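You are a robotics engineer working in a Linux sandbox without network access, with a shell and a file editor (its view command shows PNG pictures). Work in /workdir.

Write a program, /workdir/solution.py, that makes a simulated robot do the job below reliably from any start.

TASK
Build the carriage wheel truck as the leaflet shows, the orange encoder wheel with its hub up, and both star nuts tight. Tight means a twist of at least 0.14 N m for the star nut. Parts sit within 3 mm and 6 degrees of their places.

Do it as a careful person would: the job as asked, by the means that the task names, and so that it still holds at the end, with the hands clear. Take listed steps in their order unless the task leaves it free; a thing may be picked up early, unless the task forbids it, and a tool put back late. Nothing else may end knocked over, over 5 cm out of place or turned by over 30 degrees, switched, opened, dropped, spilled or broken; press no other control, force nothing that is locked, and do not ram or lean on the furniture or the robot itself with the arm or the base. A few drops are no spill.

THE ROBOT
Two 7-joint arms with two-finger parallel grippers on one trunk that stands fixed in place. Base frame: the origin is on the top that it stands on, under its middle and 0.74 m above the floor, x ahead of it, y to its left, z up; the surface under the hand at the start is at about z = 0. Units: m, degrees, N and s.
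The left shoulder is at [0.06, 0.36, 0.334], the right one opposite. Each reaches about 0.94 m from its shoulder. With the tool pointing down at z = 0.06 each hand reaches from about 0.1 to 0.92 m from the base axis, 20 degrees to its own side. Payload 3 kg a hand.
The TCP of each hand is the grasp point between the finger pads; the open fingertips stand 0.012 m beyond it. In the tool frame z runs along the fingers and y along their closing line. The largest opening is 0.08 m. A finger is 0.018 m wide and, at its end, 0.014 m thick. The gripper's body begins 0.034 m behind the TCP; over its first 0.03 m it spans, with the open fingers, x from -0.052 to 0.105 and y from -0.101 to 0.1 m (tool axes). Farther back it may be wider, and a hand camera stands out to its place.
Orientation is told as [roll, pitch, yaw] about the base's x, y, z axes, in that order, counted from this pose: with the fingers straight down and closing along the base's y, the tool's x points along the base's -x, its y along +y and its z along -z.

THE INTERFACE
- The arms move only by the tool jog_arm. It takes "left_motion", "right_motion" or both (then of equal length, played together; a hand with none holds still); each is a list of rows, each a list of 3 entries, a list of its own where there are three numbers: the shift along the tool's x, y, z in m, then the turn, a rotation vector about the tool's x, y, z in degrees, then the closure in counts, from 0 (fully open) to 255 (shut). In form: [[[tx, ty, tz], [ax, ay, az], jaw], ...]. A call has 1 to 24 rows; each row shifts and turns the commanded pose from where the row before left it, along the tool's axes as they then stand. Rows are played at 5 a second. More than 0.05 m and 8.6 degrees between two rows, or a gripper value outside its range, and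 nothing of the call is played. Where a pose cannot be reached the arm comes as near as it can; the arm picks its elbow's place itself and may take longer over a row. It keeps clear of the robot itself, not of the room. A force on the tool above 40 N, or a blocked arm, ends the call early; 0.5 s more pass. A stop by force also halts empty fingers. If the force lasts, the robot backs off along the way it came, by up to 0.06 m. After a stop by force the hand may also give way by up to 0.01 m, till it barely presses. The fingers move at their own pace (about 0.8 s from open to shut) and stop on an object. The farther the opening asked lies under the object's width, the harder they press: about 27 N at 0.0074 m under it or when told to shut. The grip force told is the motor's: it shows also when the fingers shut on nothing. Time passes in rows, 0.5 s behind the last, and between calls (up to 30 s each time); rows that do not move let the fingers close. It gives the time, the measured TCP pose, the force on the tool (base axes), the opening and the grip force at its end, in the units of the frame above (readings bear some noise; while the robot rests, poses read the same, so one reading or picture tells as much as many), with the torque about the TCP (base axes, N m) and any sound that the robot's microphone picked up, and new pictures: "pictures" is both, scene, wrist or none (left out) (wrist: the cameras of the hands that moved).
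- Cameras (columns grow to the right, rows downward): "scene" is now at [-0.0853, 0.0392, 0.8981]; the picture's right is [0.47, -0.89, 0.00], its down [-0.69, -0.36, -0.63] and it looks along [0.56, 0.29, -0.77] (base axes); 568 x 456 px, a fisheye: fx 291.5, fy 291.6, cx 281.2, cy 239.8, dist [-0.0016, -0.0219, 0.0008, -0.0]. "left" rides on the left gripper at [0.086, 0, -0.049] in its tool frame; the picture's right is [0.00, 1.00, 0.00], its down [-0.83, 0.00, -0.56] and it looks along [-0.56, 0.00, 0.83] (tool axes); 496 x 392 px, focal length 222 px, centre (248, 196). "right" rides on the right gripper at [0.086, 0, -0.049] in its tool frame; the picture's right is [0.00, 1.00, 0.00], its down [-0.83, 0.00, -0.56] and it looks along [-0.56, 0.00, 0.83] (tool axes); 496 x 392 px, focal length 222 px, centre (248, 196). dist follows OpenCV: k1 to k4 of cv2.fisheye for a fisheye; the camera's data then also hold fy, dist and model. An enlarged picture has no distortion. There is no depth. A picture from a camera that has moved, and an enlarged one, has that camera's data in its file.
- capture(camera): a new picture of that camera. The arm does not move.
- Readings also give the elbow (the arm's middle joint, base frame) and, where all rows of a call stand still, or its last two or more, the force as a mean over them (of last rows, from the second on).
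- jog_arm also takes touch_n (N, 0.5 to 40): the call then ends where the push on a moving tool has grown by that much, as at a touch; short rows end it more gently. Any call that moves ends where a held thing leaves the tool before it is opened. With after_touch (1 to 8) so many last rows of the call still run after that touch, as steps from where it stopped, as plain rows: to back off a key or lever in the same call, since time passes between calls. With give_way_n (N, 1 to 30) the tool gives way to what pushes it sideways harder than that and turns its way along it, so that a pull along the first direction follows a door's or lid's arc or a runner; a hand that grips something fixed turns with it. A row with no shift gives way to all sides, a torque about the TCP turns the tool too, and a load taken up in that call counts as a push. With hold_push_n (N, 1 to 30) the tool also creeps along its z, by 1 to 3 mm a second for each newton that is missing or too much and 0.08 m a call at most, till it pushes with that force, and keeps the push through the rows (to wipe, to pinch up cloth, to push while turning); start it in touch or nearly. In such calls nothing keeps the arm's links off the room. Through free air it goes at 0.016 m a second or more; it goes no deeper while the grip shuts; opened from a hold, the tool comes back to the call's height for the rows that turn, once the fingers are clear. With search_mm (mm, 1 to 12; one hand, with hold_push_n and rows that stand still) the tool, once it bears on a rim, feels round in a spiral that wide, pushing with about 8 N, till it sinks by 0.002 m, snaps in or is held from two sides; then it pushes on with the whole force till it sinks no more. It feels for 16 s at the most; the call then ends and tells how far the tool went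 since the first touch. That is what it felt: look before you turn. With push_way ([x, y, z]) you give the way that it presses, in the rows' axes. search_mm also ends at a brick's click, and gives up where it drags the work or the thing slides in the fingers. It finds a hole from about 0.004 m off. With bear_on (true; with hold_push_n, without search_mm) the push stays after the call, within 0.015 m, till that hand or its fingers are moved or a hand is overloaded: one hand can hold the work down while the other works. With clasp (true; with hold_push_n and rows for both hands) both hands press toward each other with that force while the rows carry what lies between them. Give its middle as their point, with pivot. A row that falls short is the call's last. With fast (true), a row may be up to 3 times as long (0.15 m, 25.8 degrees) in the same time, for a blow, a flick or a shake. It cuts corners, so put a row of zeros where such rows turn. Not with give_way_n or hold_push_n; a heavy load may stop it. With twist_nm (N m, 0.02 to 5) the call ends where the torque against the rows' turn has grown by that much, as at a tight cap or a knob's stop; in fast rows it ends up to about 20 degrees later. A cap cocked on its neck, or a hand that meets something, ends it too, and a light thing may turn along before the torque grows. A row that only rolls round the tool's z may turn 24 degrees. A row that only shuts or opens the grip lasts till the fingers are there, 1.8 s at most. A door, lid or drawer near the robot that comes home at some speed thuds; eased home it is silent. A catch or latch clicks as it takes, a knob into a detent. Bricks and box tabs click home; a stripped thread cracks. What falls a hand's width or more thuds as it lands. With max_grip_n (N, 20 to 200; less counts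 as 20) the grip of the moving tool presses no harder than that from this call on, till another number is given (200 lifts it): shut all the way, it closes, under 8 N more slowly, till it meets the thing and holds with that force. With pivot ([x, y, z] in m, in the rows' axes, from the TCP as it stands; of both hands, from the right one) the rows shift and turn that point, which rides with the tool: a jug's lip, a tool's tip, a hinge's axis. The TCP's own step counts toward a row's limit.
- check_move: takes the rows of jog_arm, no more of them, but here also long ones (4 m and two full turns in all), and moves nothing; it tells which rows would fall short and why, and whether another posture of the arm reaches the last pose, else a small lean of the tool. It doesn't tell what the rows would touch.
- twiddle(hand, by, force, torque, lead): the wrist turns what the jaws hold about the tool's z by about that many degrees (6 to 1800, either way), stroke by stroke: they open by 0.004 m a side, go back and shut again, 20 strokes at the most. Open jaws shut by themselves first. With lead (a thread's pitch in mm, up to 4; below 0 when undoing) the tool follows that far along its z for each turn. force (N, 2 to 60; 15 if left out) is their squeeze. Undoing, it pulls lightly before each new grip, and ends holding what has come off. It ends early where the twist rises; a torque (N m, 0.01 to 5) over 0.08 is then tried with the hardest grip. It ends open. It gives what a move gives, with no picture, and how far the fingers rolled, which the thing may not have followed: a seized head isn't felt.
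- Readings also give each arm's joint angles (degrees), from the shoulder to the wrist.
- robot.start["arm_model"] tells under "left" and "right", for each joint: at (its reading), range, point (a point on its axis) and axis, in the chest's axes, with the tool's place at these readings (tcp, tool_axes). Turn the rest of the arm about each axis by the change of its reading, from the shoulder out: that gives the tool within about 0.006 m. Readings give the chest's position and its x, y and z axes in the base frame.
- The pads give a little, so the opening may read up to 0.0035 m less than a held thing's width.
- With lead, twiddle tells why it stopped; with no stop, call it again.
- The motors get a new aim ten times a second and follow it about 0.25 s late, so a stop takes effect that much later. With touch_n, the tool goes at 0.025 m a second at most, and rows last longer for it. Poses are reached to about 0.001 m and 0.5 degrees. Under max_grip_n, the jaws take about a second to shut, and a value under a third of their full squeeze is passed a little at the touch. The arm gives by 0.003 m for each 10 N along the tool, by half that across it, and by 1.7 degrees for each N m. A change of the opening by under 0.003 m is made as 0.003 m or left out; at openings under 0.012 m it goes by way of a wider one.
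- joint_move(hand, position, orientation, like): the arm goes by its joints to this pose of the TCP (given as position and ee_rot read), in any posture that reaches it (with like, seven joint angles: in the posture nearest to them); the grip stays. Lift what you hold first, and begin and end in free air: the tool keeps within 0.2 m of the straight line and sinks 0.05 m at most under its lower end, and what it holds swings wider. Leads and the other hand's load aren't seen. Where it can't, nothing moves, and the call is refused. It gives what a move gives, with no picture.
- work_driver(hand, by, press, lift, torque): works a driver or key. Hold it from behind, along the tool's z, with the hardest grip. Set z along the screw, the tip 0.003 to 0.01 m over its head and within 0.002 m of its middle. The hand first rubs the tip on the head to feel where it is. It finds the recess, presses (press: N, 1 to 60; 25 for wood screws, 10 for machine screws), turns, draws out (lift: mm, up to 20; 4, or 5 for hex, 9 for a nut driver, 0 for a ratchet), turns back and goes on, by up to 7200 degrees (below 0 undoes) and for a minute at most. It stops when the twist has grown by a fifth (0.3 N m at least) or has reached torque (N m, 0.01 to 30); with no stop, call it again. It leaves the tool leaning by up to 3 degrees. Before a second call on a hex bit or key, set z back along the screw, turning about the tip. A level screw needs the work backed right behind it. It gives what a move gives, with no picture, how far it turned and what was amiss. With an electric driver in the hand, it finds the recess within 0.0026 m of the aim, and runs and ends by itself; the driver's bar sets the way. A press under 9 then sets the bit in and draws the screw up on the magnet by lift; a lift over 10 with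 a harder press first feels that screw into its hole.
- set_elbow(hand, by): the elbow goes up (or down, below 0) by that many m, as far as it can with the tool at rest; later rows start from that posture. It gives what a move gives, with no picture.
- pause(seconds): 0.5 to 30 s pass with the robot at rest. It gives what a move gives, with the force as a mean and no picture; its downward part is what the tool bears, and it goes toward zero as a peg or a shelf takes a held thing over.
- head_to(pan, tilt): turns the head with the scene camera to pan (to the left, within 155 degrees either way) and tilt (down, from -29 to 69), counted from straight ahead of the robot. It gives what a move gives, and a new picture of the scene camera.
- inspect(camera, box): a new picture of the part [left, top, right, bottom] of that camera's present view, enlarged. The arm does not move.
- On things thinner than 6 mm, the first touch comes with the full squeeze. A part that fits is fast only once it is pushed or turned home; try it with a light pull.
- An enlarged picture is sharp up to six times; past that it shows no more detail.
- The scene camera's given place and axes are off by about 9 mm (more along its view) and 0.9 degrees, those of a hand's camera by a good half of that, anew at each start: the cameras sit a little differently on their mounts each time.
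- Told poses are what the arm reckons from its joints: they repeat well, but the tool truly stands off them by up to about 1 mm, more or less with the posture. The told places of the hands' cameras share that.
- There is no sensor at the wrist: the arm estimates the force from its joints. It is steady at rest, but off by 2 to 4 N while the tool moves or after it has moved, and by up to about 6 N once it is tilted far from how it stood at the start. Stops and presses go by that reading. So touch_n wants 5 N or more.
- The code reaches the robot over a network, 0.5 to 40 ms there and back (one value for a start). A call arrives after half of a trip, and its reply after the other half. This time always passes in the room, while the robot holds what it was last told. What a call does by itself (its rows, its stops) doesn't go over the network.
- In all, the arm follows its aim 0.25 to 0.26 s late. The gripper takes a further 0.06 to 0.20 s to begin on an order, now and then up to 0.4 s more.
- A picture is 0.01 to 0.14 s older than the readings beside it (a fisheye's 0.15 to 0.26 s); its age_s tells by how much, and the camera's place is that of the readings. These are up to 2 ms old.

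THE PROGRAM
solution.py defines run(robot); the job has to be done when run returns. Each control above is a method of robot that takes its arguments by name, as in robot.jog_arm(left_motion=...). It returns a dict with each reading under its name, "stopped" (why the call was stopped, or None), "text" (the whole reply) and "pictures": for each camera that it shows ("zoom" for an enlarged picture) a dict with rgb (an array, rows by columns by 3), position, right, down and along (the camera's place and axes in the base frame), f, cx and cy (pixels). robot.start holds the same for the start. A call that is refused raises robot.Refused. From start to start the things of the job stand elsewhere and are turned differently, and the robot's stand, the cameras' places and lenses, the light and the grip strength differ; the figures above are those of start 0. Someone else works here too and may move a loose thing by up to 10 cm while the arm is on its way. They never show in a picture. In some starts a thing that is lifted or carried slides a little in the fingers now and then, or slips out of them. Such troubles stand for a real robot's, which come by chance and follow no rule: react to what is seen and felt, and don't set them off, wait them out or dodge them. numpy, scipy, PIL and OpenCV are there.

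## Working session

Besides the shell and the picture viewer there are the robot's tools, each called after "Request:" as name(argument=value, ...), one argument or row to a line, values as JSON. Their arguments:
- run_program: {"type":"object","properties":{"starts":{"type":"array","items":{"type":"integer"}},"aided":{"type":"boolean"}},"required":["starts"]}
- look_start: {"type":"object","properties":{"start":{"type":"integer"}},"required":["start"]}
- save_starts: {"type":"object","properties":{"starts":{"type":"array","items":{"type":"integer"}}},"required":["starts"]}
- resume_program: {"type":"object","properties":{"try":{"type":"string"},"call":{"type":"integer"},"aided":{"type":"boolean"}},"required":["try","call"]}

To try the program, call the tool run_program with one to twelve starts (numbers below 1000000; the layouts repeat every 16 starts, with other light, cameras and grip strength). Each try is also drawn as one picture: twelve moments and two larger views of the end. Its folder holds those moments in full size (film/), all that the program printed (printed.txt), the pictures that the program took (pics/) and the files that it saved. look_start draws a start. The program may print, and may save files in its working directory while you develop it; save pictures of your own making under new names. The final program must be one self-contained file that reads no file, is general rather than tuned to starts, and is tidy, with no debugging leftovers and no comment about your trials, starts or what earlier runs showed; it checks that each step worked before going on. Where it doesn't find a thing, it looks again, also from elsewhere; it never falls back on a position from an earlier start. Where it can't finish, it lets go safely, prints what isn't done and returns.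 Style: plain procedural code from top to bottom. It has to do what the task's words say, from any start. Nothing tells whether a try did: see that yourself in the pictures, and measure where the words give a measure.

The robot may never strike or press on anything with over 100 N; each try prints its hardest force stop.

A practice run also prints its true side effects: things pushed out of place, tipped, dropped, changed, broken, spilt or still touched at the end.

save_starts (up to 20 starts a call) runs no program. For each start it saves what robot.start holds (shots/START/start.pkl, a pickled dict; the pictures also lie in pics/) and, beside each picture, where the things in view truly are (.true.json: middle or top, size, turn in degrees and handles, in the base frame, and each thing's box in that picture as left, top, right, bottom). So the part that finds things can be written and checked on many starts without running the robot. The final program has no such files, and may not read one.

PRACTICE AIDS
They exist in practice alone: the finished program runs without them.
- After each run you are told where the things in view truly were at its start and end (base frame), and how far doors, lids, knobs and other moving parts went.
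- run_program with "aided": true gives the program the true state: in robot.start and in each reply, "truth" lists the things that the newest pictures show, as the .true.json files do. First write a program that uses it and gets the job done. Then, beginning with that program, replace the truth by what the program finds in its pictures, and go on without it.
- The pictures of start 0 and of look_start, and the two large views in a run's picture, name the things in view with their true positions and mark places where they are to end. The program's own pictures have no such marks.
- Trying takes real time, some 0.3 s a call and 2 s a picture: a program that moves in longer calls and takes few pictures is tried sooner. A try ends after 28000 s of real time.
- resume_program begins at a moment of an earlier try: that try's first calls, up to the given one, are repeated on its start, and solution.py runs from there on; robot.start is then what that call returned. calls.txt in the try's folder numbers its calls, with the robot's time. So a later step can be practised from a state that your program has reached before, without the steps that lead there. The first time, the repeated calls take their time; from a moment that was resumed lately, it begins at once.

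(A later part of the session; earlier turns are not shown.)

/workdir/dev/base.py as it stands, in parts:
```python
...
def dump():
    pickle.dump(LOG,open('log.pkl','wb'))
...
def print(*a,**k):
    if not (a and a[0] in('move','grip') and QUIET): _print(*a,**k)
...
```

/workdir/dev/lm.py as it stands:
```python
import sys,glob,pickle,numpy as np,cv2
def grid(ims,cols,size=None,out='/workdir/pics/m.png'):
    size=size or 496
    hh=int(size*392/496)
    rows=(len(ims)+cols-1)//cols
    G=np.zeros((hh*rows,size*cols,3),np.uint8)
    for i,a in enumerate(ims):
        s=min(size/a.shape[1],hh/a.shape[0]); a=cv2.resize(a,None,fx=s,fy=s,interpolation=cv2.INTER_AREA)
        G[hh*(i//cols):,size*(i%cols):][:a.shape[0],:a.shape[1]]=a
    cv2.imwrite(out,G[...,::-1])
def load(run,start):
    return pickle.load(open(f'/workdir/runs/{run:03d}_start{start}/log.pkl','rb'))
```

View /workdir/pics/m.png

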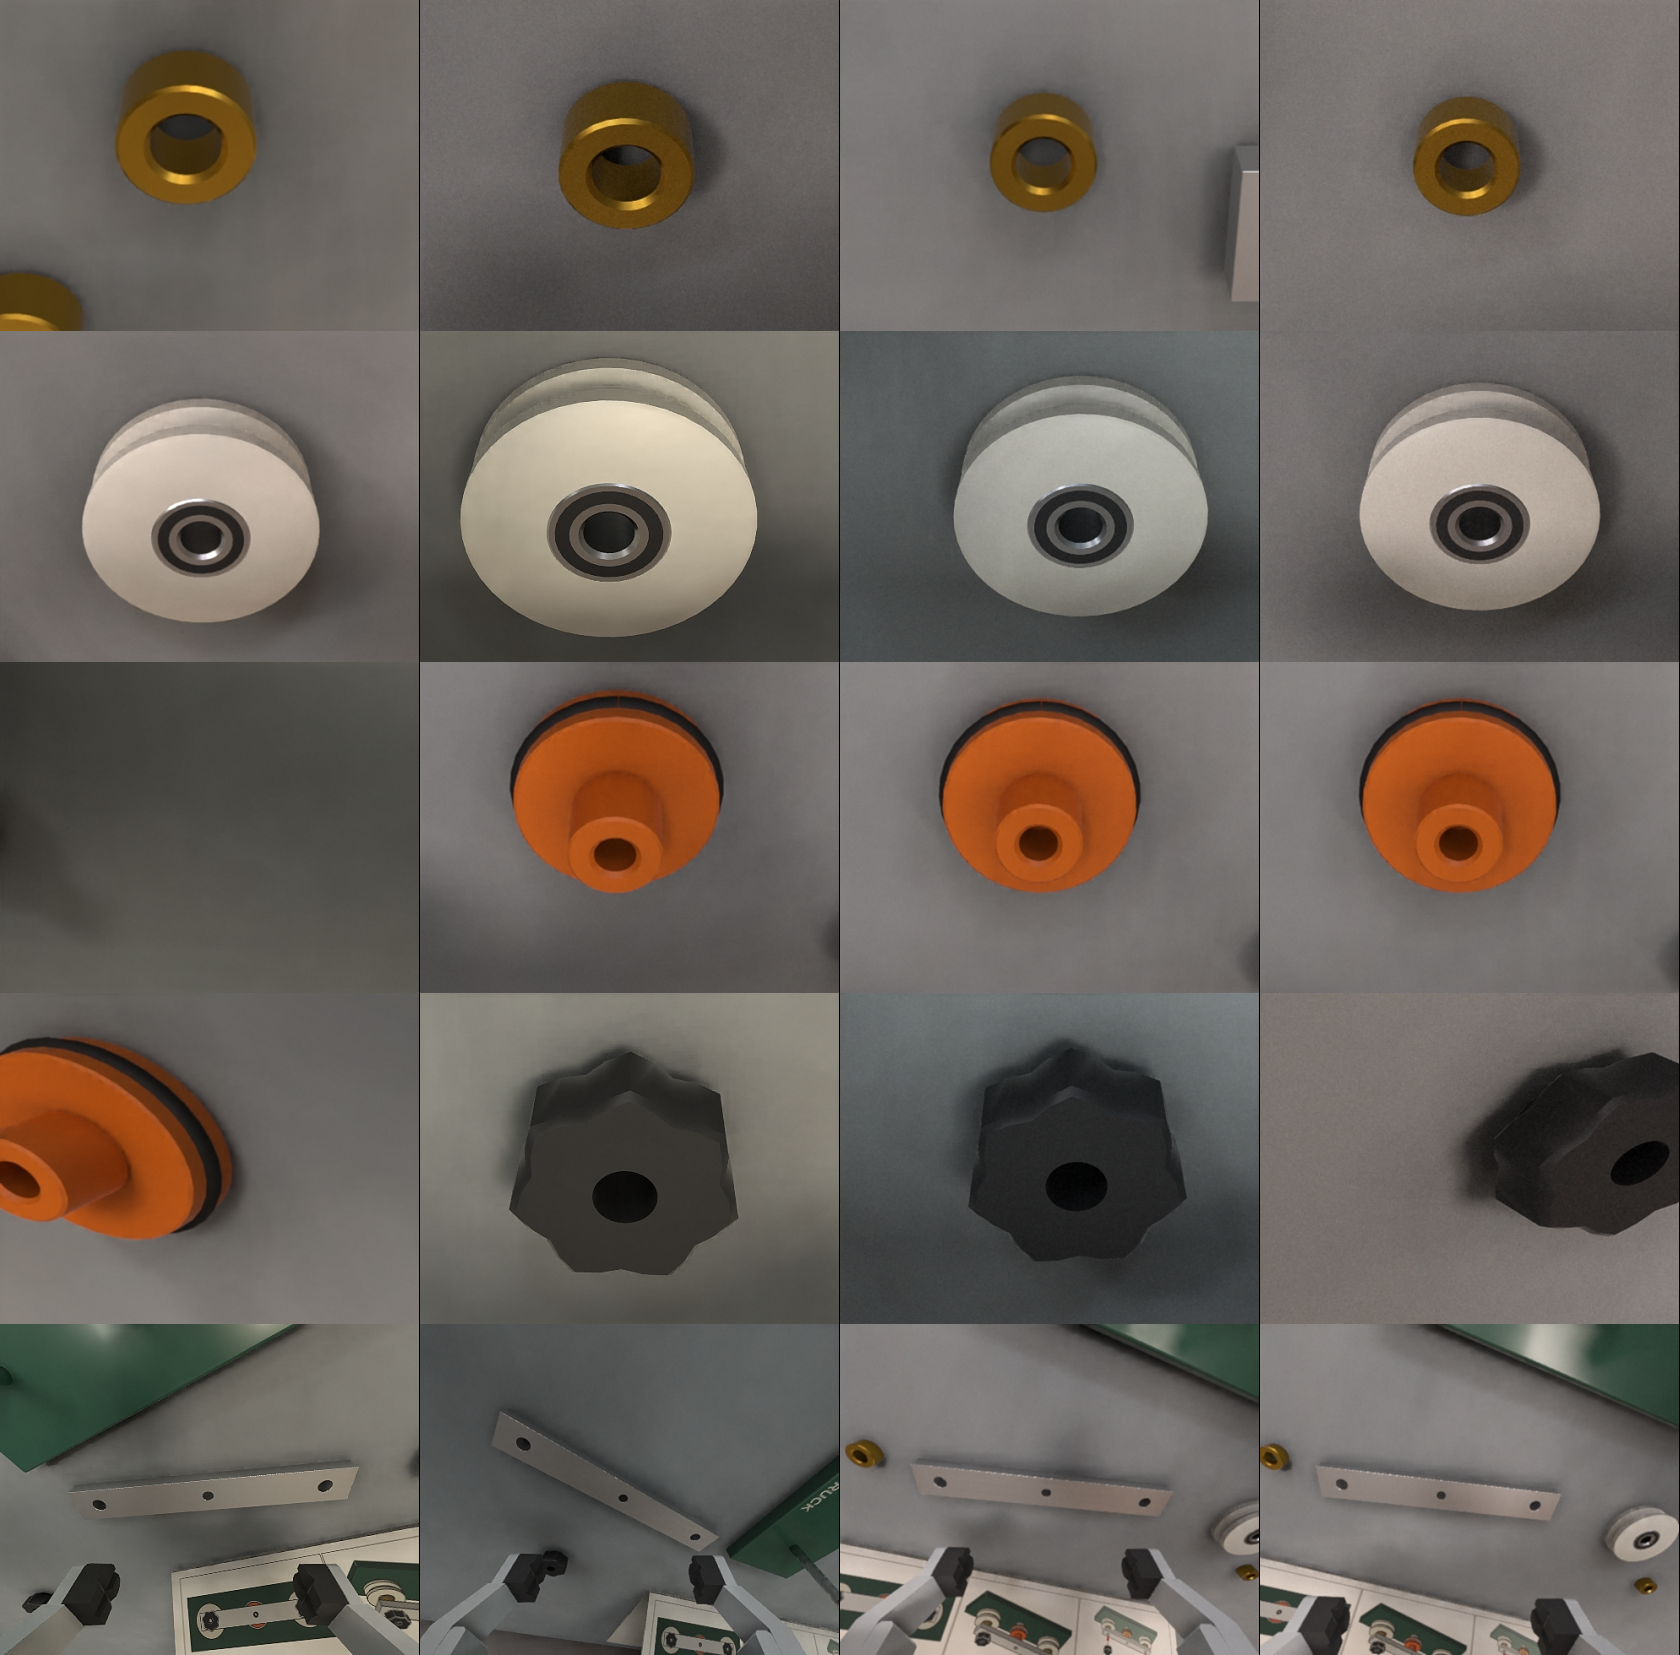

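```bash
cd /workdir/dev; python3 -c "
from lm import *
ims=[]
for s in (6,7,10,13):
    L=load(9,s); f=[l['pic']['rgb'] for l in L if l['tag']=='platez']
    ims+=[f[1],f[11],f[16]]
grid(ims,3,496)
"
```

```text
(no output)
```

View /workdir/pics/m.png

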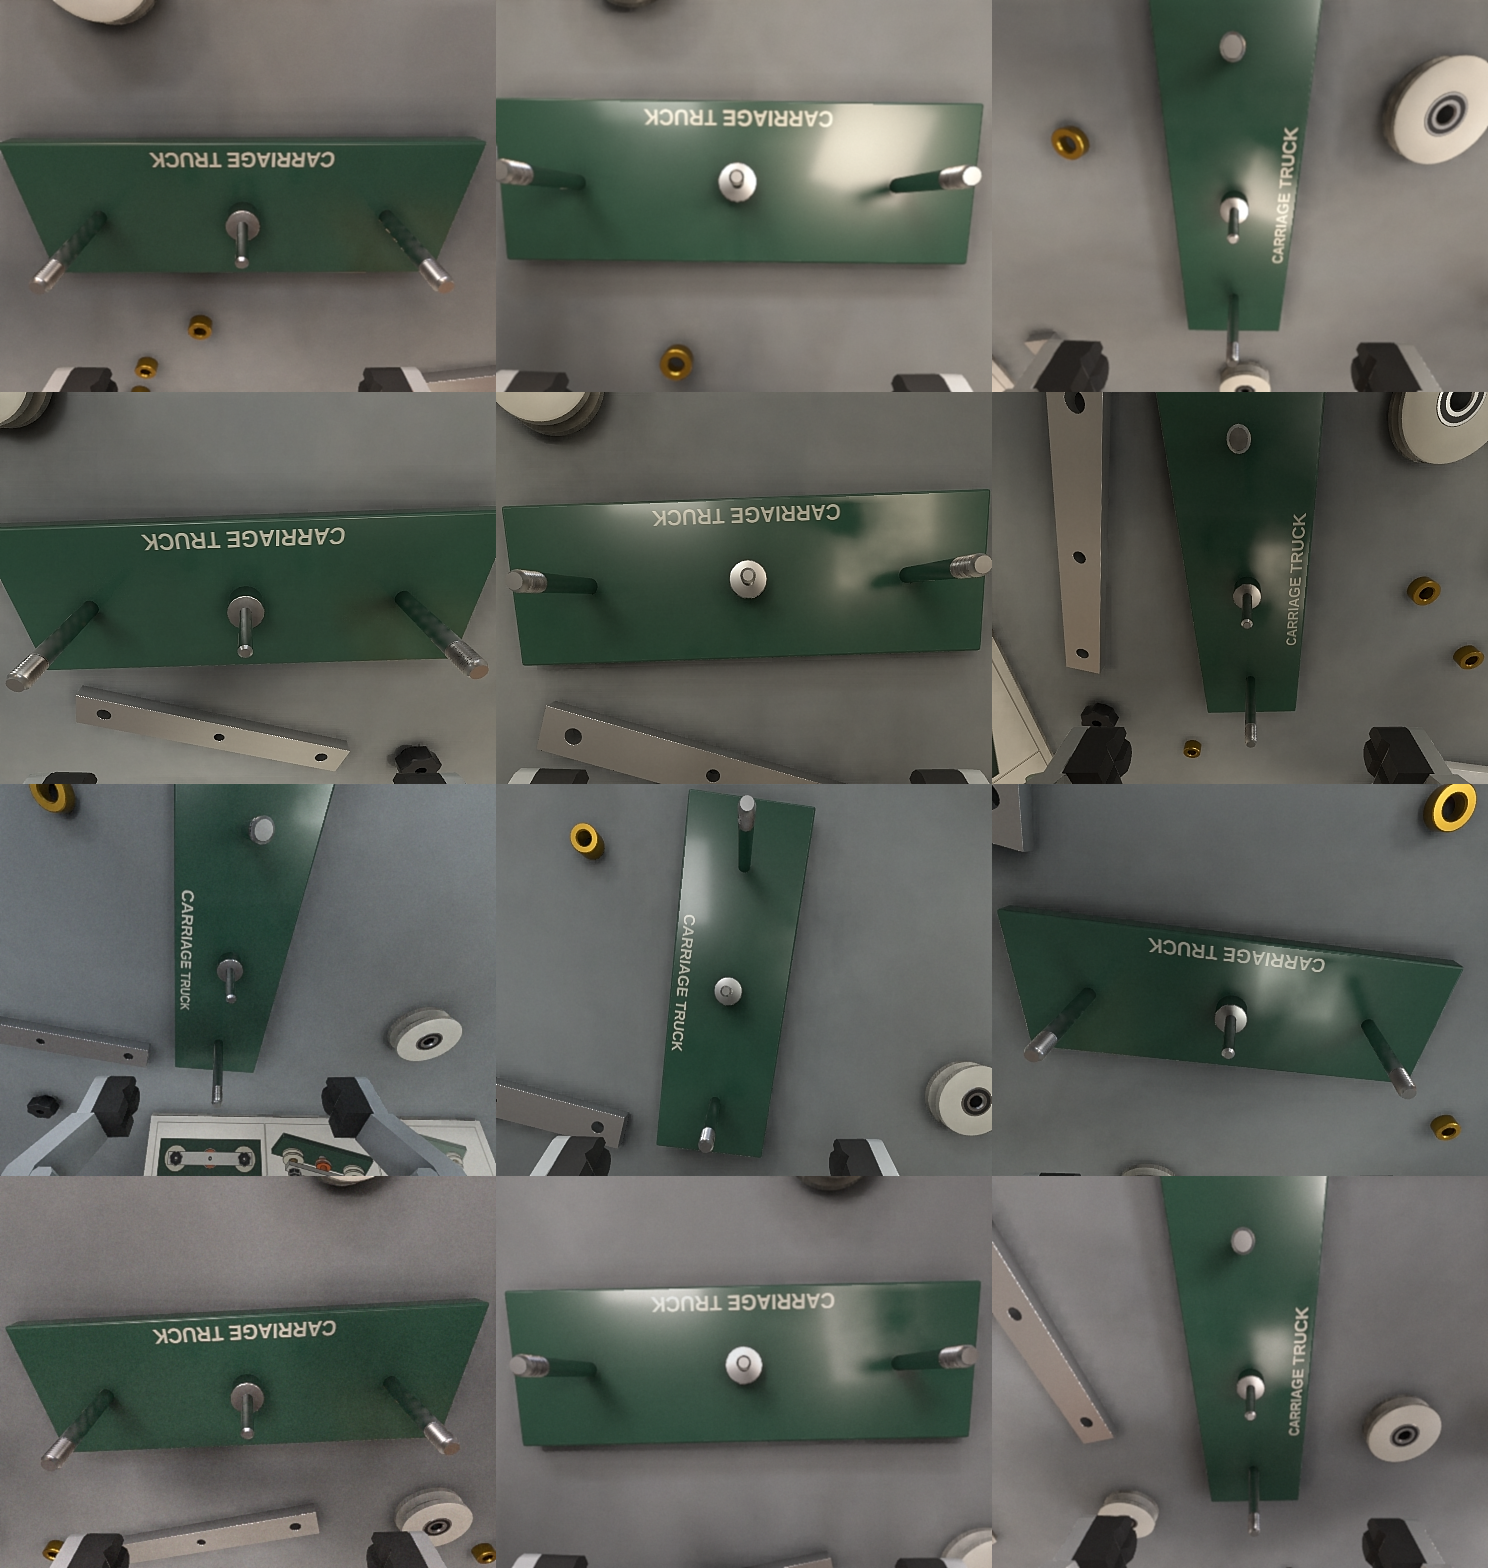

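```bash
cd /workdir/dev; cat > eng.py <<'EOF'
import numpy as np, cv2
from scipy.spatial.transform import Rotation as Rot
from scipy.ndimage import gaussian_filter1d
np.set_printoptions(suppress=True,precision=2,linewidth=200)
def rotv(v): return cv2.Rodrigues(np.asarray(v,float))[0]
TILT=np.radians(34.25)
MR=np.array([[0,-np.cos(TILT),-np.sin(TILT)],[1,0,0],[0,-np.sin(TILT),np.cos(TILT)]])
MP=np.array([0.086,0,-0.049])
def pix(pic,Pc):
    return np.stack([pic['cx']+pic['f']*Pc[...,0]/Pc[...,2],pic['cy']+pic['f']*Pc[...,1]/Pc[...,2]],-1)
def steps(chan,uv,nrm,reach,along=2):
    """strongest fall of chan along nrm near each uv"""
    s=np.arange(-reach-3,reach+3.01,0.5)
    t=np.stack([-nrm[:,1],nrm[:,0]],1)
    prof=0
    ks=np.arange(-along,along+1)
    for k in ks:
        g=((uv+k*t-0.5)[:,None,:]+s[None,:,None]*nrm[:,None,:]).astype(np.float32)
        prof=prof+cv2.remap(chan,g[...,0],g[...,1],cv2.INTER_LINEAR,borderMode=cv2.BORDER_REPLICATE)
    d=-gaussian_filter1d(prof/len(ks),1.6,axis=1,order=1)
    i=d[:,6:-6].argmax(1)+6;r=np.arange(len(uv))
    a,b,c=d[r,i-1],d[r,i],d[r,i+1]
    off=s[i]+0.5*np.clip(0.5*(a-c)/np.minimum(a-2*b+c,-1e-9),-1,1)
    H,W=chan.shape
    e=uv+off[:,None]*nrm
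    ok=(b>=a)&(b>=c)&(e[:,0]>4)&(e[:,0]<W-4)&(e[:,1]>4)&(e[:,1]<H-4)
    return off,b*2*ok
def gn(res,x,prior,scale,x0,iters=5):
    """robust Gauss-Newton; res(x) in px"""
    for _ in range(iters):
        r=res(x)
        J=np.stack([(res(x+np.eye(len(x))[i]*prior[i]*1e-3)-r)/1e-3 for i in range(len(x))],1)
        w=1/(1+(r/scale)**2)/scale**2
        A=J.T@(J*w[:,None])+np.eye(len(x))
        x=x-prior*np.linalg.solve(A,J.T@(w*r)+(x-x0)/prior)
    return x,res(x),A
EOF
cat > a2.py <<'EOF'
from eng import *
from lm import *
import json,sys
LAY=json.load(open('layouts.json'))
def green(rgb,mode):
    f=rgb.astype(np.float32)
    if mode==0: return (f[...,1]-f[...,0])/(f[...,1]+f[...,0]+20)
    if mode==1: return -np.log(f[...,0]+8)
    if mode==2: return -f[...,0]/100
def plate_pts(dim,vis):
    a,b,z1,z0,ab,bb=dim
    P=[];N=[];K=[]
    for k,(n,cnt) in enumerate((((1,0),20),((-1,0),20),((0,1),50),((0,-1),50))):
        n=np.array(n);t=np.array([-n[1],n[0]])
        h=((ab if vis[k] else a),(bb if vis[k] else b))
        s=np.linspace(-1,1,cnt)*(0.036 if k<2 else 0.116)
        P.append(np.c_[n*h+s[:,None]*t,np.full(cnt,z0 if vis[k] else z1)]);N.append(np.tile([*n,0],(cnt,1)));K+=[k+4*vis[k]]*cnt
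    return np.vstack(P),np.vstack(N),np.array(K)
def Rz(a): return rotv([0,0,a])
def calib(s,h,src,mode,dim0,freedim,pv=0,show=False):
    L=[l for l in load(9,s) if l['tag']=='platez' and l['h']==h]
    t=[t for t in LAY[str(s)] if t['name']=='truck plate'][0]
    V=[]
    for l in L:
        p=l['pic'];C=np.stack([p['right'],p['down'],p['along']],1);u,_,vt=np.linalg.svd(C);C=u@vt
        R=C@MR.T
        if src=='tcp': V.append((p,R,l['S']['p'],green(p['rgb'],mode)))
        else: V.append((p,R,p['position']-R@MP,green(p['rgb'],mode)))
    n=len(V)
    x=np.r_[t['centre'][:2],0,np.radians(t['yaw']),np.zeros(6),dim0,np.zeros(3*n)]
    prior=np.r_[.01,.01,.002,.05,[.01]*3,[.02]*3,freedim,[max(pv,1e-7)]*(3*n)]
    x0=x.copy()
    def tocam(x,i,P):
        p,R,tp,_=V[i]
        W=P@Rz(x[3]).T+x[:3]
        return ((W-tp-x[16+3*i:19+3*i])@R-MP-x[4:7])@(rotv(x[7:10])@MR)
    for reach in (30,12,5,3):
        Cs=[]
        for i,(p,R,tp,ch) in enumerate(V):
            cam=(tp+R@(MP+x[4:7])-x[:3])@Rz(x[3])
            vis=[int(cam[0]>.12),int(cam[0]<-.12),int(cam[1]>.04),int(cam[1]<-.04)]
            P,N,K=plate_pts(x[10:16],vis)
            uv=pix(p,tocam(x,i,P));T=pix(p,tocam(x,i,P+1e-4*np.cross(N,[0,0,1])))-uv
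            nr=np.stack([T[:,1],-T[:,0]],1);nr/=np.linalg.norm(nr,axis=1)[:,None]
            nr*=np.sign(((pix(p,tocam(x,i,P+1e-4*N))-uv)*nr).sum(1))[:,None]
            off,st=steps(ch,uv,nr,reach)
            ok=st>0.03
            Cs.append((vis,ok,(uv+off[:,None]*nr)[ok],nr[ok],K[ok]))
        def res(x):
            return np.concatenate([((pix(V[i][0],tocam(x,i,plate_pts(x[10:16],vis)[0][ok]))-e)*nr).sum(1) for i,(vis,ok,e,nr,K) in enumerate(Cs)])
        x,r,A=gn(res,x,prior,max(0.5,reach/8),x0,4)
    K=np.concatenate([c[4] for c in Cs])
    print(s,h[0],src,mode,'mad %.2f'%np.median(abs(r)),'pl',(x[:3]-x0[:3])*1000,'mount',x[4:7]*1000,np.degrees(x[7:10]),'dim',x[10:16]*1000,'pv',(x[16:].reshape(-1,3)*1000).std(0))
    return x
if __name__=='__main__':
  for s in (7,13):
    for h in ('left','right'):
        for src in ('tcp','cam'):
            for mode in (0,1):
                calib(s,h,src,mode,[.12,.04,.012,0,.12,.04],[1e-3,1e-3,1e-7,.003,1e-3,1e-3])
EOF
time python3 a2.py
```

```text
7 l tcp 0 mad 0.22 pl [-0.19  0.17  0.78] mount [-8.42  1.63 12.3 ] [0.03 0.07 0.02] dim [120.07  39.93  12.    20.9  120.    40.91] pv [0. 0. 0.]
7 l tcp 1 mad 0.18 pl [-0.25  0.15  0.67] mount [-8.45  1.81 12.51] [0.03 0.08 0.15] dim [120.07  40.    12.    13.39 120.    38.52] pv [0. 0. 0.]
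7 l cam 0 mad 0.19 pl [0.22 0.09 0.45] mount [-8.95  1.59 11.9 ] [ 0.16  0.21 -0.35] dim [120.17  39.99  12.    21.24 120.    40.85] pv [0. 0. 0.]
7 l cam 1 mad 0.19 pl [0.2  0.09 0.2 ] mount [-9.28  1.76 12.46] [ 0.17  0.27 -0.25] dim [119.99  40.01  12.    14.15 120.    38.61] pv [0. 0. 0.]
7 r tcp 0 mad 0.18 pl [ 0.01 -0.24  1.15] mount [-6.39 -0.07  1.67] [ 0.09  0.05 -0.23] dim [119.57  39.72  12.    22.19 119.48  40.97] pv [0. 0. 0.]
7 r tcp 1 mad 0.19 pl [ 0.08 -0.2   1.26] mount [-6.05 -0.1   1.03] [ 0.06  0.02 -0.15] dim [120.02  39.89  12.    12.86 119.64  38.37] pv [0. 0. 0.]
7 r cam 0 mad 0.25 pl [0.23 1.04 1.76] mount [-6.53  0.01  1.85] [ 0.08  0.07 -0.17] dim [119.42  39.64  12.    20.81 119.75  40.66] pv [0. 0. 0.]
7 r cam 1 mad 0.25 pl [0.38 1.02 1.93] mount [-6.58 -0.5   1.29] [ 0.07  0.1  -0.41] dim [119.71  39.77  12.    13.43 119.69  38.59] pv [0. 0. 0.]
13 l tcp 0 mad 0.21 pl [ 0.29 -0.21  1.1 ] mount [-1.21  0.79 -0.87] [-0.23 -0.15  0.65] dim [119.49  39.65  12.    17.96 119.97  40.11] pv [0. 0. 0.]
13 l tcp 1 mad 0.21 pl [ 0.26 -0.23  0.99] mount [-1.24  1.27 -0.81] [-0.24 -0.14  0.99] dim [119.68  39.94  12.    11.46 119.48  37.89] pv [0. 0. 0.]
13 l cam 0 mad 0.25 pl [ 0.53 -0.02  0.85] mount [-1.26  0.23 -0.65] [-0.23 -0.18  0.23] dim [119.42  39.64  12.    18.4  120.1   40.15] pv [0. 0. 0.]
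13 l cam 1 mad 0.19 pl [ 0.48 -0.02  0.74] mount [-1.26  0.65 -0.63] [-0.25 -0.16  0.55] dim [119.65  39.93  12.    11.45 119.6   37.79] pv [0. 0. 0.]
13 r tcp 0 mad 0.24 pl [-0.02 -0.68  0.52] mount [-3.05  0.71 -3.33] [ 0.23  0.46 -0.35] dim [120.43  40.05  12.    18.17 120.59  39.73] pv [0. 0. 0.]
13 r tcp 1 mad 0.29 pl [-0.06 -0.73  0.03] mount [-3.86  0.52 -2.45] [ 0.34  0.58 -0.72] dim [120.28  40.24  12.    14.67 120.15  38.41] pv [0. 0. 0.]
13 r cam 0 mad 0.22 pl [-1.21 -0.55  2.19] mount [-2.88  0.32 -3.63] [ 0.11  0.36 -0.24] dim [120.16  39.97  12.    20.75 120.72  40.34] pv [0. 0. 0.]
13 r cam 1 mad 0.31 pl [-1.22 -0.59  1.11] mount [-4.26  0.31 -2.55] [ 0.16  0.61 -0.41] dim [120.08  40.21  12.    14.2  120.13  38.08] pv [0. 0. 0.]
real	0m25.060s
user	0m47.006s
sys	0m0.347s
```

```bash
cd /workdir/dev; export OMP_NUM_THREADS=1; python3 - <<'EOF'
from a2 import *
for s in (7,):
    for h in ('left','right'):
        x=calib(s,h,'tcp',0,[.12,.04,.018,0.004,.12,.04],[1e-3,1e-3,1e-2,.01,1e-7,1e-7])
L=[l for l in load(9,7) if l['tag']=='platez' and l['h']=='right']
ims=[cv2.resize(L[i]['pic']['rgb'][y:y+130,x:x+165],None,fx=4,fy=4,interpolation=cv2.INTER_CUBIC) for i,x,y in ((0,0,20),(1,0,90),(6,300,130),(4,0,80))]
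ims=[(255*(a/255.)**0.6).astype(np.uint8) for a in ims]
grid(ims,2,660)
EOF
```

```text
7 l tcp 0 mad 0.22 pl [-0.2   0.28  0.36] mount [-9.95  1.74 14.83] [0.02 0.19 0.17] dim [118.62  39.44  11.94  19.06 120.    40.  ] pv [0. 0. 0.]
7 r tcp 0 mad 0.24 pl [ 0.18 -0.23  0.39] mount [-6.82 -0.02  1.64] [ 0.11  0.12 -0.22] dim [119.51  39.68  12.72  19.1  120.    40.  ] pv [0. 0. 0.]
```

View /workdir/pics/m.png

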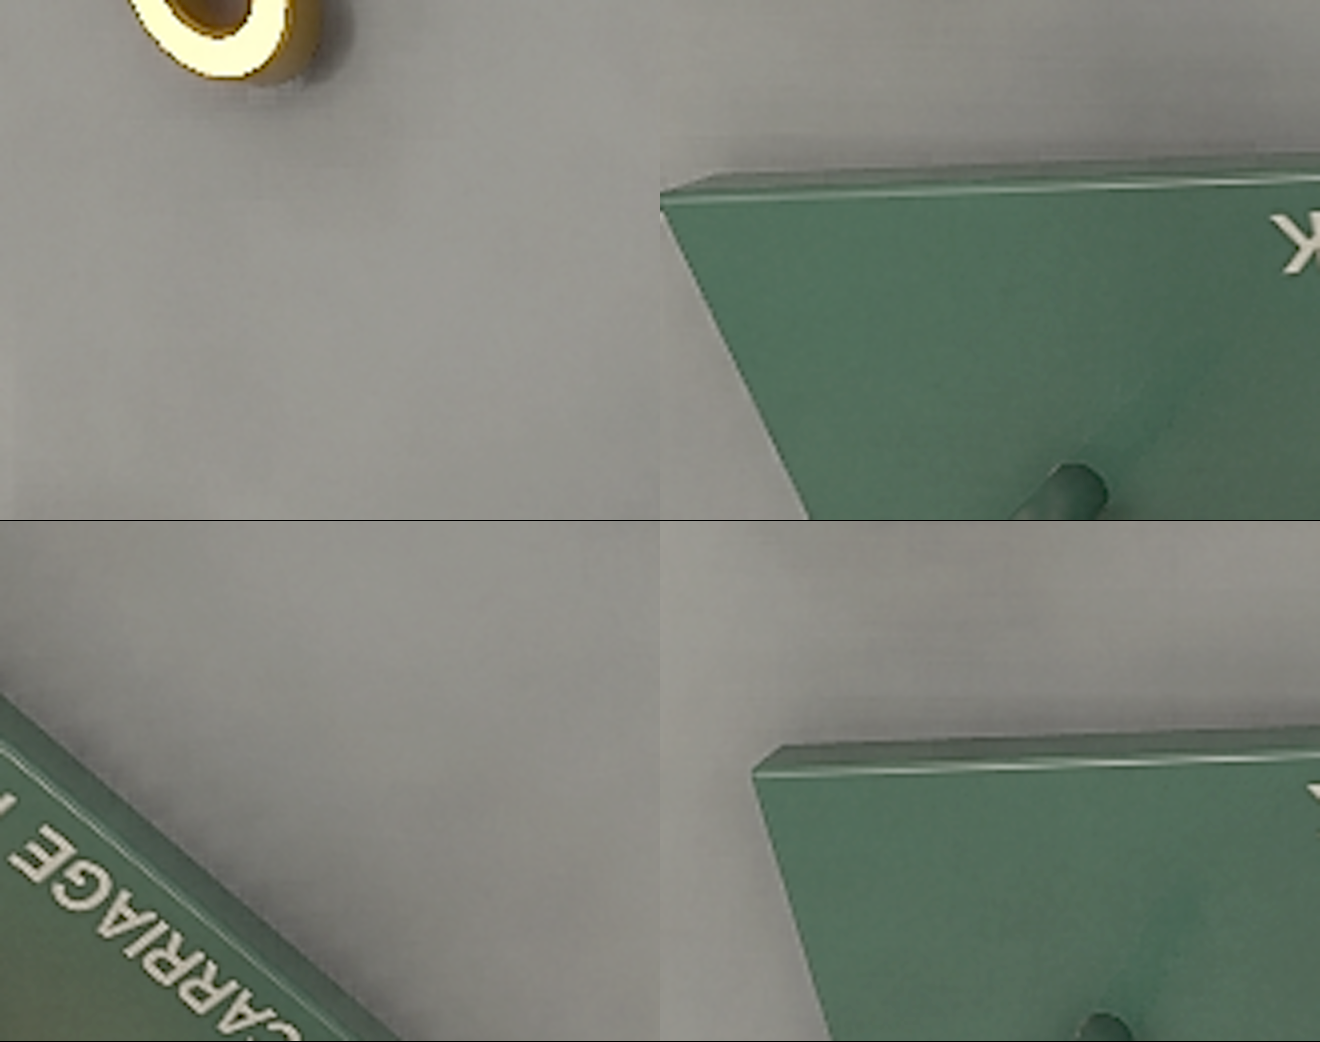

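```bash
cd /workdir/dev; export OMP_NUM_THREADS=1; sed -i 's/ok=st>0.03/ok=(st>0.03)\&((K<4)|(reach>10))/' a2.py; time python3 - <<'EOF'
from a2 import *
for s in (6,7,10,13):
    for h in ('left','right'):
        for src,mode in (('tcp',0),('tcp',2),('cam',2)):
            x=calib(s,h,src,mode,[.12,.04,.012,0.012,.12,.04],[1e-7,1e-3,1e-7,1e-7,1e-7,1e-7],pv=0.0005)
EOF
```

```text
6 l tcp 0 mad 0.08 pl [-0.32  0.09  0.87] mount [1.3  3.46 1.68] [0.1  0.15 0.29] dim [120.    39.65  12.    12.   120.    40.  ] pv [0.09 0.13 0.21]
6 l tcp 2 mad 0.13 pl [-0.55 -0.2   0.8 ] mount [0.88 3.99 2.07] [0.23 0.18 0.4 ] dim [120.    40.03  12.    12.   120.    40.  ] pv [0.24 0.32 0.28]
6 l cam 2 mad 0.13 pl [-0.91 -0.35  0.34] mount [0.85 4.04 2.2 ] [0.22 0.18 0.41] dim [120.    40.03  12.    12.   120.    40.  ] pv [0.28 0.32 0.25]
6 r tcp 0 mad 0.08 pl [-0.62  0.39  0.07] mount [-7.32  3.22  1.64] [ 0.13 -0.23 -0.03] dim [120.    39.72  12.    12.   120.    40.  ] pv [0.09 0.13 0.26]
6 r tcp 2 mad 0.11 pl [-0.85  0.63 -0.02] mount [-7.78  3.27  2.15] [ 0.23 -0.16 -0.39] dim [120.    40.11  12.    12.   120.    40.  ] pv [0.19 0.27 0.25]
6 r cam 2 mad 0.10 pl [-0.09 -0.45  0.53] mount [-7.72  3.19  2.16] [ 0.22 -0.15 -0.38] dim [120.    40.11  12.    12.   120.    40.  ] pv [0.26 0.31 0.23]
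7 l tcp 0 mad 0.06 pl [-0.23  0.08  0.75] mount [-8.17  1.6  12.46] [ 0.08  0.02 -0.11] dim [120.   39.9  12.   12.  120.   40. ] pv [0.16 0.2  0.19]
7 l tcp 2 mad 0.07 pl [-0.26  0.11  0.5 ] mount [-8.54  1.21 12.7 ] [ 0.13  0.11 -0.48] dim [120.    40.01  12.    12.   120.    40.  ] pv [0.1  0.25 0.19]
7 l cam 2 mad 0.07 pl [0.05 0.07 0.36] mount [-8.58  1.13 12.56] [ 0.13  0.12 -0.5 ] dim [120.    39.99  12.    12.   120.    40.  ] pv [0.19 0.23 0.16]
7 r tcp 0 mad 0.06 pl [ 0.06 -0.04  1.08] mount [-5.89 -0.32  1.1 ] [ 0.03 -0.02 -0.29] dim [120.    39.91  12.    12.   120.    40.  ] pv [0.2  0.21 0.22]
7 r tcp 2 mad 0.09 pl [-0.07  0.07  0.89] mount [-6.01 -0.68  1.43] [ 0.01  0.01 -0.51] dim [120.    40.01  12.    12.   120.    40.  ] pv [0.22 0.29 0.24]
7 r cam 2 mad 0.09 pl [0.12 1.33 1.52] mount [-6.   -0.66  1.42] [ 0.01  0.01 -0.51] dim [120.    40.01  12.    12.   120.    40.  ] pv [0.18 0.32 0.3 ]
10 l tcp 0 mad 0.09 pl [0.34 0.84 1.  ] mount [ 4.88 -3.43 -3.56] [ 0.11 -0.77 -0.29] dim [120.    39.83  12.    12.   120.    40.  ] pv [0.2  0.18 0.24]
10 l tcp 2 mad 0.10 pl [0.47 0.87 1.2 ] mount [ 4.8  -3.58 -3.5 ] [ 0.09 -0.76 -0.35] dim [120.    40.04  12.    12.   120.    40.  ] pv [0.28 0.21 0.29]
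10 l cam 2 mad 0.10 pl [0.62 1.16 1.18] mount [ 4.71 -3.35 -3.68] [ 0.09 -0.75 -0.32] dim [120.    40.04  12.    12.   120.    40.  ] pv [0.29 0.25 0.38]
10 r tcp 0 mad 0.09 pl [0.49 0.01 1.06] mount [ 4.68  6.9  -1.88] [ 0.48  0.08 -0.22] dim [120.    39.85  12.    12.   120.    40.  ] pv [0.26 0.21 0.32]
10 r tcp 2 mad 0.09 pl [ 0.49 -0.07  1.31] mount [ 4.65  6.27 -2.  ] [ 0.42  0.09 -0.42] dim [120.    40.02  12.    12.   120.    40.  ] pv [0.32 0.24 0.38]
10 r cam 2 mad 0.09 pl [-0.48 -0.05  1.71] mount [ 4.65  6.4  -1.89] [ 0.41  0.09 -0.4 ] dim [120.    40.02  12.    12.   120.    40.  ] pv [0.34 0.29 0.29]
13 l tcp 0 mad 0.10 pl [ 0.12 -0.46  1.14] mount [-0.09  1.18 -1.45] [-0.15 -0.33  0.77] dim [120.   39.9  12.   12.  120.   40. ] pv [0.18 0.26 0.22]
13 l tcp 2 mad 0.10 pl [-0.04 -0.54  0.73] mount [-0.61  0.91 -0.8 ] [-0.14 -0.22  0.67] dim [120.   40.2  12.   12.  120.   40. ] pv [0.27 0.32 0.23]
13 l cam 2 mad 0.10 pl [ 0.31 -0.33  0.53] mount [-0.79  0.96 -0.83] [-0.14 -0.22  0.59] dim [120.   40.2  12.   12.  120.   40. ] pv [0.21 0.28 0.33]
13 r tcp 0 mad 0.09 pl [-0.29 -0.59  0.87] mount [-1.41  0.37 -2.07] [ 0.16  0.02 -0.4 ] dim [120.    39.89  12.    12.   120.    40.  ] pv [0.35 0.32 0.2 ]
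13 r tcp 2 mad 0.11 pl [-0.49 -0.4   0.76] mount [-1.77  0.28 -1.45] [ 0.12  0.05 -0.44] dim [120.    40.14  12.    12.   120.    40.  ] pv [0.43 0.4  0.28]
13 r cam 2 mad 0.11 pl [-1.63 -0.24  1.39] mount [-1.86  0.29 -1.39] [ 0.09  0.05 -0.43] dim [120.    40.14  12.    12.   120.    40.  ] pv [0.43 0.35 0.23]
real	0m44.024s
user	0m43.417s
sys	0m0.520s
```

```bash
cd /workdir/dev; export OMP_NUM_THREADS=1; cat > a3.py <<'EOF'
from a2 import *
import os
if not os.path.exists('mounts.pkl'):
    M={(s,h):calib(s,h,'tcp',0,[.11985,.03985,.012,0.012,.12,.04],[1e-7,1e-7,1e-7,1e-7,1e-7,1e-7],pv=0.0004)[4:10] for s in (6,7,10,13) for h in ('left','right')}
    pickle.dump(M,open('mounts.pkl','wb'))
M=pickle.load(open('mounts.pkl','rb'))
def dark(rgb): return -np.log(rgb.astype(np.float32).mean(2)+15)
# lines: two end points (x, y beyond half opening, z), outward direction
def lines(q):
    return [((q[0],q[1],-0.006),(q[0],q[2],0.006),(0,1,0)),
            ((q[3],0.0015,q[4]),(q[3],0.0065,q[4]),(0,0,1)),
            ((q[5],0.0015,q[6]),(q[5],0.0065,q[6]),(0,0,-1)),
            ((-0.007,q[7],q[6]),(0.005,q[8],q[6]),(0,1,0)),
            ((-0.008,q[9],q[6]),(-0.004,q[9],q[6]),(0,-1,0))]
def fpts(q,w):
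    P=[];T=[];N=[];K=[]
    for sg in (-1,1):
        for k,(a,b,n) in enumerate(lines(q)):
            m=np.array([1,sg,1]);t=np.linspace(0,1,8)[:,None]
            P.append((np.array(a)*(1-t)+np.array(b)*t+[0,w/2,0])*m);T.append(np.tile((np.array(b)-a)*m,(8,1)));N.append(np.tile(n*m,(8,1)));K+=[k]*8
    return np.vstack(P),np.vstack(T),np.vstack(N),np.array(K)
V=[(i,l['pic'],l['S']['w'],dark(l['pic']['rgb'])) for i,(s,h) in enumerate(M) for l in load(9,s) if l['tag']=='finger' and l['h']==h]
print([v[2] for v in V[:10]])
x=np.r_[.009,.0078,.0078,.007,.0095,-.009,-.0085,.007,.007,0,np.concatenate(list(M.values()))]
prior=np.r_[[.002]*10,np.tile([.0003]*3+[.002,.002,.004],8)];x0=x.copy()
def tc(x,i,P): m=x[10+6*i:16+6*i]; return (P-MP-m[:3])@(rotv(m[3:])@MR)
for reach in (25,12,6,3):
    Cs=[];ims=[]
    for i,p,w,ch in V:
        P,T,N,K=fpts(x[:10],w)
        uv=pix(p,tc(x,i,P));t=pix(p,tc(x,i,P+1e-2*T))-uv
        nr=np.stack([t[:,1],-t[:,0]],1);nr/=np.linalg.norm(nr,axis=1)[:,None]
        nr*=np.sign(((pix(p,tc(x,i,P+1e-4*N))-uv)*nr).sum(1))[:,None]
        off,st=steps(ch,uv,nr,reach);ok=st>0.05
        Cs.append((ok,(uv+off[:,None]*nr)[ok],nr[ok],K[ok]))
        im=p['rgb'].copy()
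        for u in uv: cv2.circle(im,(int(u[0]),int(u[1])),1,(255,0,0),-1)
        ims.append(im)
    res=lambda x: np.concatenate([((pix(p,tc(x,i,fpts(x[:10],w)[0][ok]))-e)*nr).sum(1) for (i,p,w,ch),(ok,e,nr,K) in zip(V,Cs)])
    x,r,A=gn(res,x,prior,max(1,reach/5),x0,3)
    K=np.concatenate([c[3] for c in Cs])
    print(reach,x[:10]*1000,[round(np.median(abs(r[K==k])),2) for k in range(5)],np.bincount(K))
d=(x-x0)[10:].reshape(8,6);print(np.c_[d[:,:3]*1000,np.degrees(d[:,3:])])
pickle.dump({k:x[10+6*i:16+6*i] for i,k in enumerate(M)},open('mounts2.pkl','wb'))
grid([ims[i] for i in (0,4,11,14,22,29)],3)
EOF
time python3 a3.py
```

```text
6 l tcp 0 mad 0.08 pl [-0.49 -0.08  0.86] mount [1.08 3.37 1.81] [0.13 0.16 0.23] dim [119.85  39.85  12.    12.   120.    40.  ] pv [0.15 0.26 0.3 ]
6 r tcp 0 mad 0.09 pl [-0.74  0.51 -0.11] mount [-7.56  3.21  1.97] [ 0.12 -0.21 -0.06] dim [119.85  39.85  12.    12.   120.    40.  ] pv [0.13 0.22 0.23]
7 l tcp 0 mad 0.06 pl [-0.23  0.09  0.72] mount [-8.3   1.63 12.72] [ 0.08  0.02 -0.09] dim [119.85  39.85  12.    12.   120.    40.  ] pv [0.14 0.2  0.16]
7 r tcp 0 mad 0.06 pl [ 0.07 -0.07  1.15] mount [-6.02 -0.31  1.27] [ 0.04 -0.01 -0.29] dim [119.85  39.85  12.    12.   120.    40.  ] pv [0.18 0.19 0.19]
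10 l tcp 0 mad 0.10 pl [0.41 0.85 1.08] mount [ 4.67 -3.44 -3.53] [ 0.09 -0.75 -0.25] dim [119.85  39.85  12.    12.   120.    40.  ] pv [0.23 0.19 0.26]
10 r tcp 0 mad 0.09 pl [ 0.52 -0.02  1.14] mount [ 4.47  6.79 -1.81] [ 0.47  0.1  -0.26] dim [119.85  39.85  12.    12.   120.    40.  ] pv [0.27 0.2  0.34]
13 l tcp 0 mad 0.10 pl [ 0.13 -0.44  1.19] mount [-0.25  1.16 -1.26] [-0.16 -0.32  0.77] dim [119.85  39.85  12.    12.   120.    40.  ] pv [0.17 0.23 0.19]
13 r tcp 0 mad 0.09 pl [-0.29 -0.6   0.9 ] mount [-1.6   0.36 -1.88] [ 0.16  0.04 -0.4 ] dim [119.85  39.85  12.    12.   120.    40.  ] pv [0.32 0.31 0.21]
[0.08, 0.08, 0.049, 0.049, 0.02, 0.08, 0.08, 0.049, 0.049, 0.02]
25 [  9.26   9.38   9.46   7.1   11.22 -14.6   -6.19   7.89   8.02   1.23] [np.float64(0.45), np.float64(0.65), np.float64(11.83), np.float64(0.6), np.float64(14.6)] [351 379 125 273 108]
12 [  9.23   9.45   9.46   7.23  11.08 -14.74  -6.1    8.04   8.03   0.45] [np.float64(0.24), np.float64(0.43), np.float64(5.4), np.float64(0.27), np.float64(4.25)] [344 381 103 353  28]
6 [  9.26   9.46   9.43   7.03  11.22 -14.86  -6.06   8.06   8.05  -0.07] [np.float64(0.17), np.float64(0.35), np.float64(3.12), np.float64(0.21), np.float64(0.61)] [329 375  72 352 106]
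3 [  9.24   9.47   9.44   6.85  11.31 -15.26  -6.02   8.12   8.11  -0.16] [np.float64(0.16), np.float64(0.33), np.float64(1.5), np.float64(0.25), np.float64(0.94)] [331 372  43 352 241]
[[ 0.12 -0.02  0.27  0.02  0.06 -0.1 ]
 [-0.03 -0.45 -0.49  0.01 -0.12 -0.21]
 [ 0.03 -0.4  -0.38 -0.03 -0.07 -0.02]
 [ 0.27  0.02 -0.12 -0.1  -0.02  0.19]
 [-0.21  0.18  0.07  0.07 -0.04 -0.03]
 [-0.38 -0.11  0.2  -0.08 -0.    0.01]
 [ 0.27  0.17 -0.02  0.15  0.   -0.31]
 [ 0.07  0.    0.37  0.02  0.08 -0.06]]
real	0m29.576s
user	0m29.202s
sys	0m0.303s
```

View /workdir/pics/m.png

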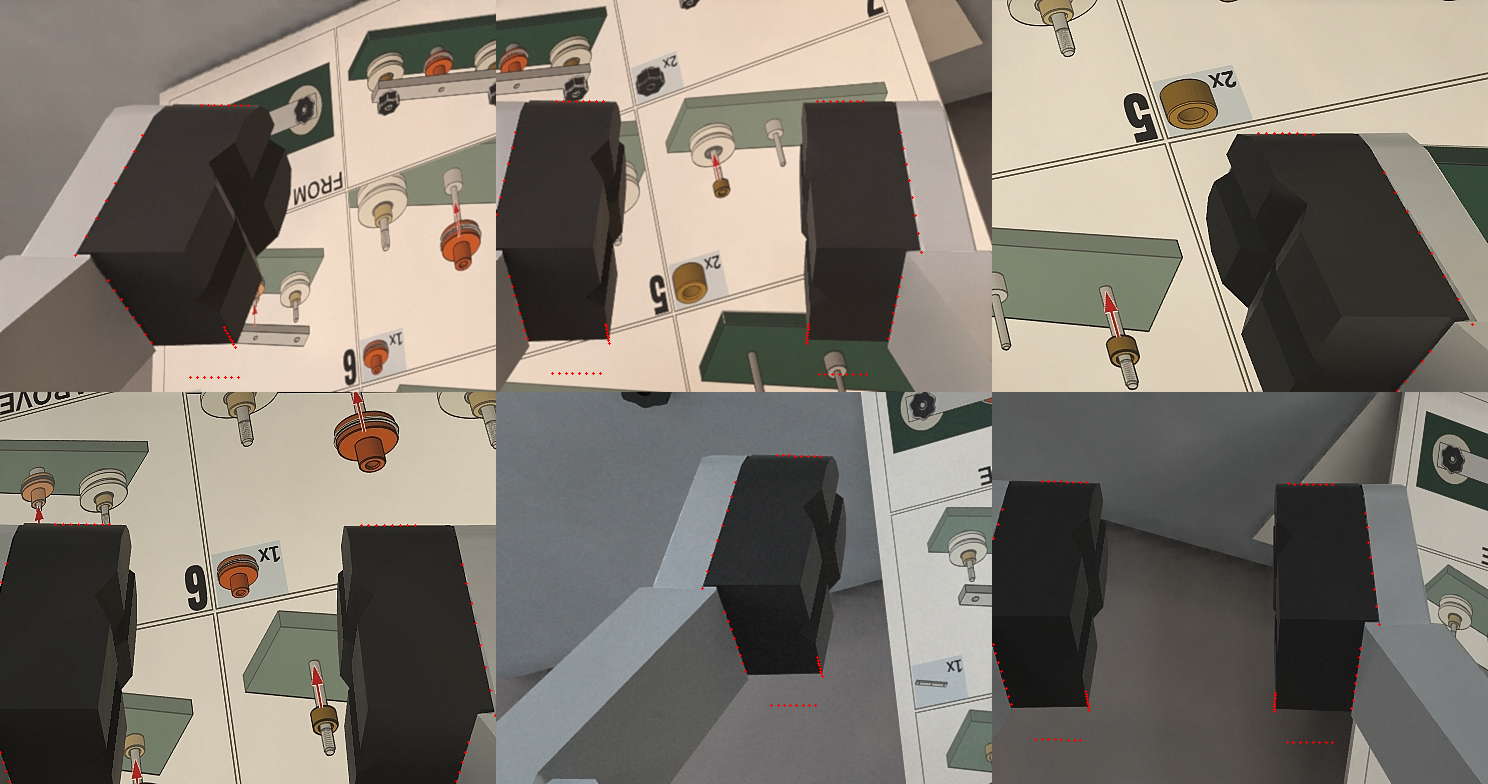

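```bash
cd /workdir/dev; export OMP_NUM_THREADS=1; sed -i 's/x=np.r_\[.009,.0078,.0078,.007,.0095,-.009,-.0085,.007,.007,0,/x=np.r_[.009,.0094,.0094,.007,.0112,-.009,-.006,.008,.008,0,/; s/((q\[0\],q\[1\],-0.006),(q\[0\],q\[2\],0.006)/((q[0],q[1],-0.004),(q[0],q[2],0.008)/; s/l\[.S.\]\[.w.\],dark/{0.08:0.08,0.049:0.08*155\/255,0.02:0.08*65\/255}[l["S"]["w"]],dark/' a3.py; python3 a3.py
```

```text
Traceback (most recent call last):
  File "/workdir/dev/a3.py", line 22, in <module>
    V=[(i,l['pic'],{0.08:0.08,0.049:0.08*155/255,0.02:0.08*65/255}[l["S"]["w"]],dark(l['pic']['rgb'])) for i,(s,h) in enumerate(M) for l in load(9,s) if l['tag']=='finger' and l['h']==h]
                   ~~~~~~~~~~~~~~~~~~~~~~~~~~~~~~~~~~~~~~~~~~~~~~~^^^^^^^^^^^^^
KeyError: 0.0198
```

```bash
cd /workdir/dev; export OMP_NUM_THREADS=1; python3 -c "
from lm import *
for s in (6,7,10,13): print([l['S']['w'] for l in load(9,s) if l['tag']=='fw'])"; sed -i 's/{0.08:0.08,0.049:0.08\*155\/255,0.02:0.08\*65\/255}\[l\["S"\]\["w"\]\]/l["S"]["w"]/' a3.py; python3 a3.py
```

```text
[0.08, 0.049, 0.02, 0.08, 0.049, 0.02]
[0.08, 0.049, 0.02, 0.08, 0.049, 0.02]
[0.08, 0.049, 0.0198, 0.08, 0.049, 0.0198]
[0.08, 0.049, 0.02, 0.08, 0.049, 0.02]
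[0.08, 0.08, 0.049, 0.049, 0.02, 0.08, 0.08, 0.049, 0.049, 0.02]
25 [ 9.18  9.48  9.46  6.44 11.72 -8.13 -5.77  8.29  8.28 -0.28] [np.float64(0.36), np.float64(0.64), np.float64(0.39), np.float64(0.82), np.float64(2.75)] [363 384 335 354 303]
12 [ 9.2   9.46  9.45  6.65 11.49 -7.78 -5.93  8.17  8.16 -0.28] [np.float64(0.26), np.float64(0.43), np.float64(0.37), np.float64(0.43), np.float64(2.3)] [363 380 335 357 311]
6 [ 9.2   9.46  9.45  6.86 11.3  -7.66 -6.    8.13  8.12 -0.26] [np.float64(0.19), np.float64(0.39), np.float64(0.38), np.float64(0.31), np.float64(1.31)] [363 375 336 353 277]
3 [ 9.2   9.46  9.45  6.94 11.23 -7.66 -6.01  8.13  8.11 -0.23] [np.float64(0.18), np.float64(0.39), np.float64(0.37), np.float64(0.3), np.float64(0.84)] [363 373 336 353 262]
[[ 0.13 -0.01  0.33 -0.    0.01 -0.07]
 [-0.06 -0.45 -0.49  0.04 -0.11 -0.23]
 [-0.01 -0.4  -0.38 -0.03 -0.07 -0.02]
 [ 0.23  0.04 -0.16 -0.06  0.02  0.18]
 [-0.26  0.14  0.06  0.04 -0.02 -0.03]
 [-0.39 -0.07  0.22 -0.04 -0.01  0.01]
 [ 0.26  0.19  0.01  0.12 -0.01 -0.28]
 [ 0.07  0.05  0.4   0.07  0.05 -0.06]]
```

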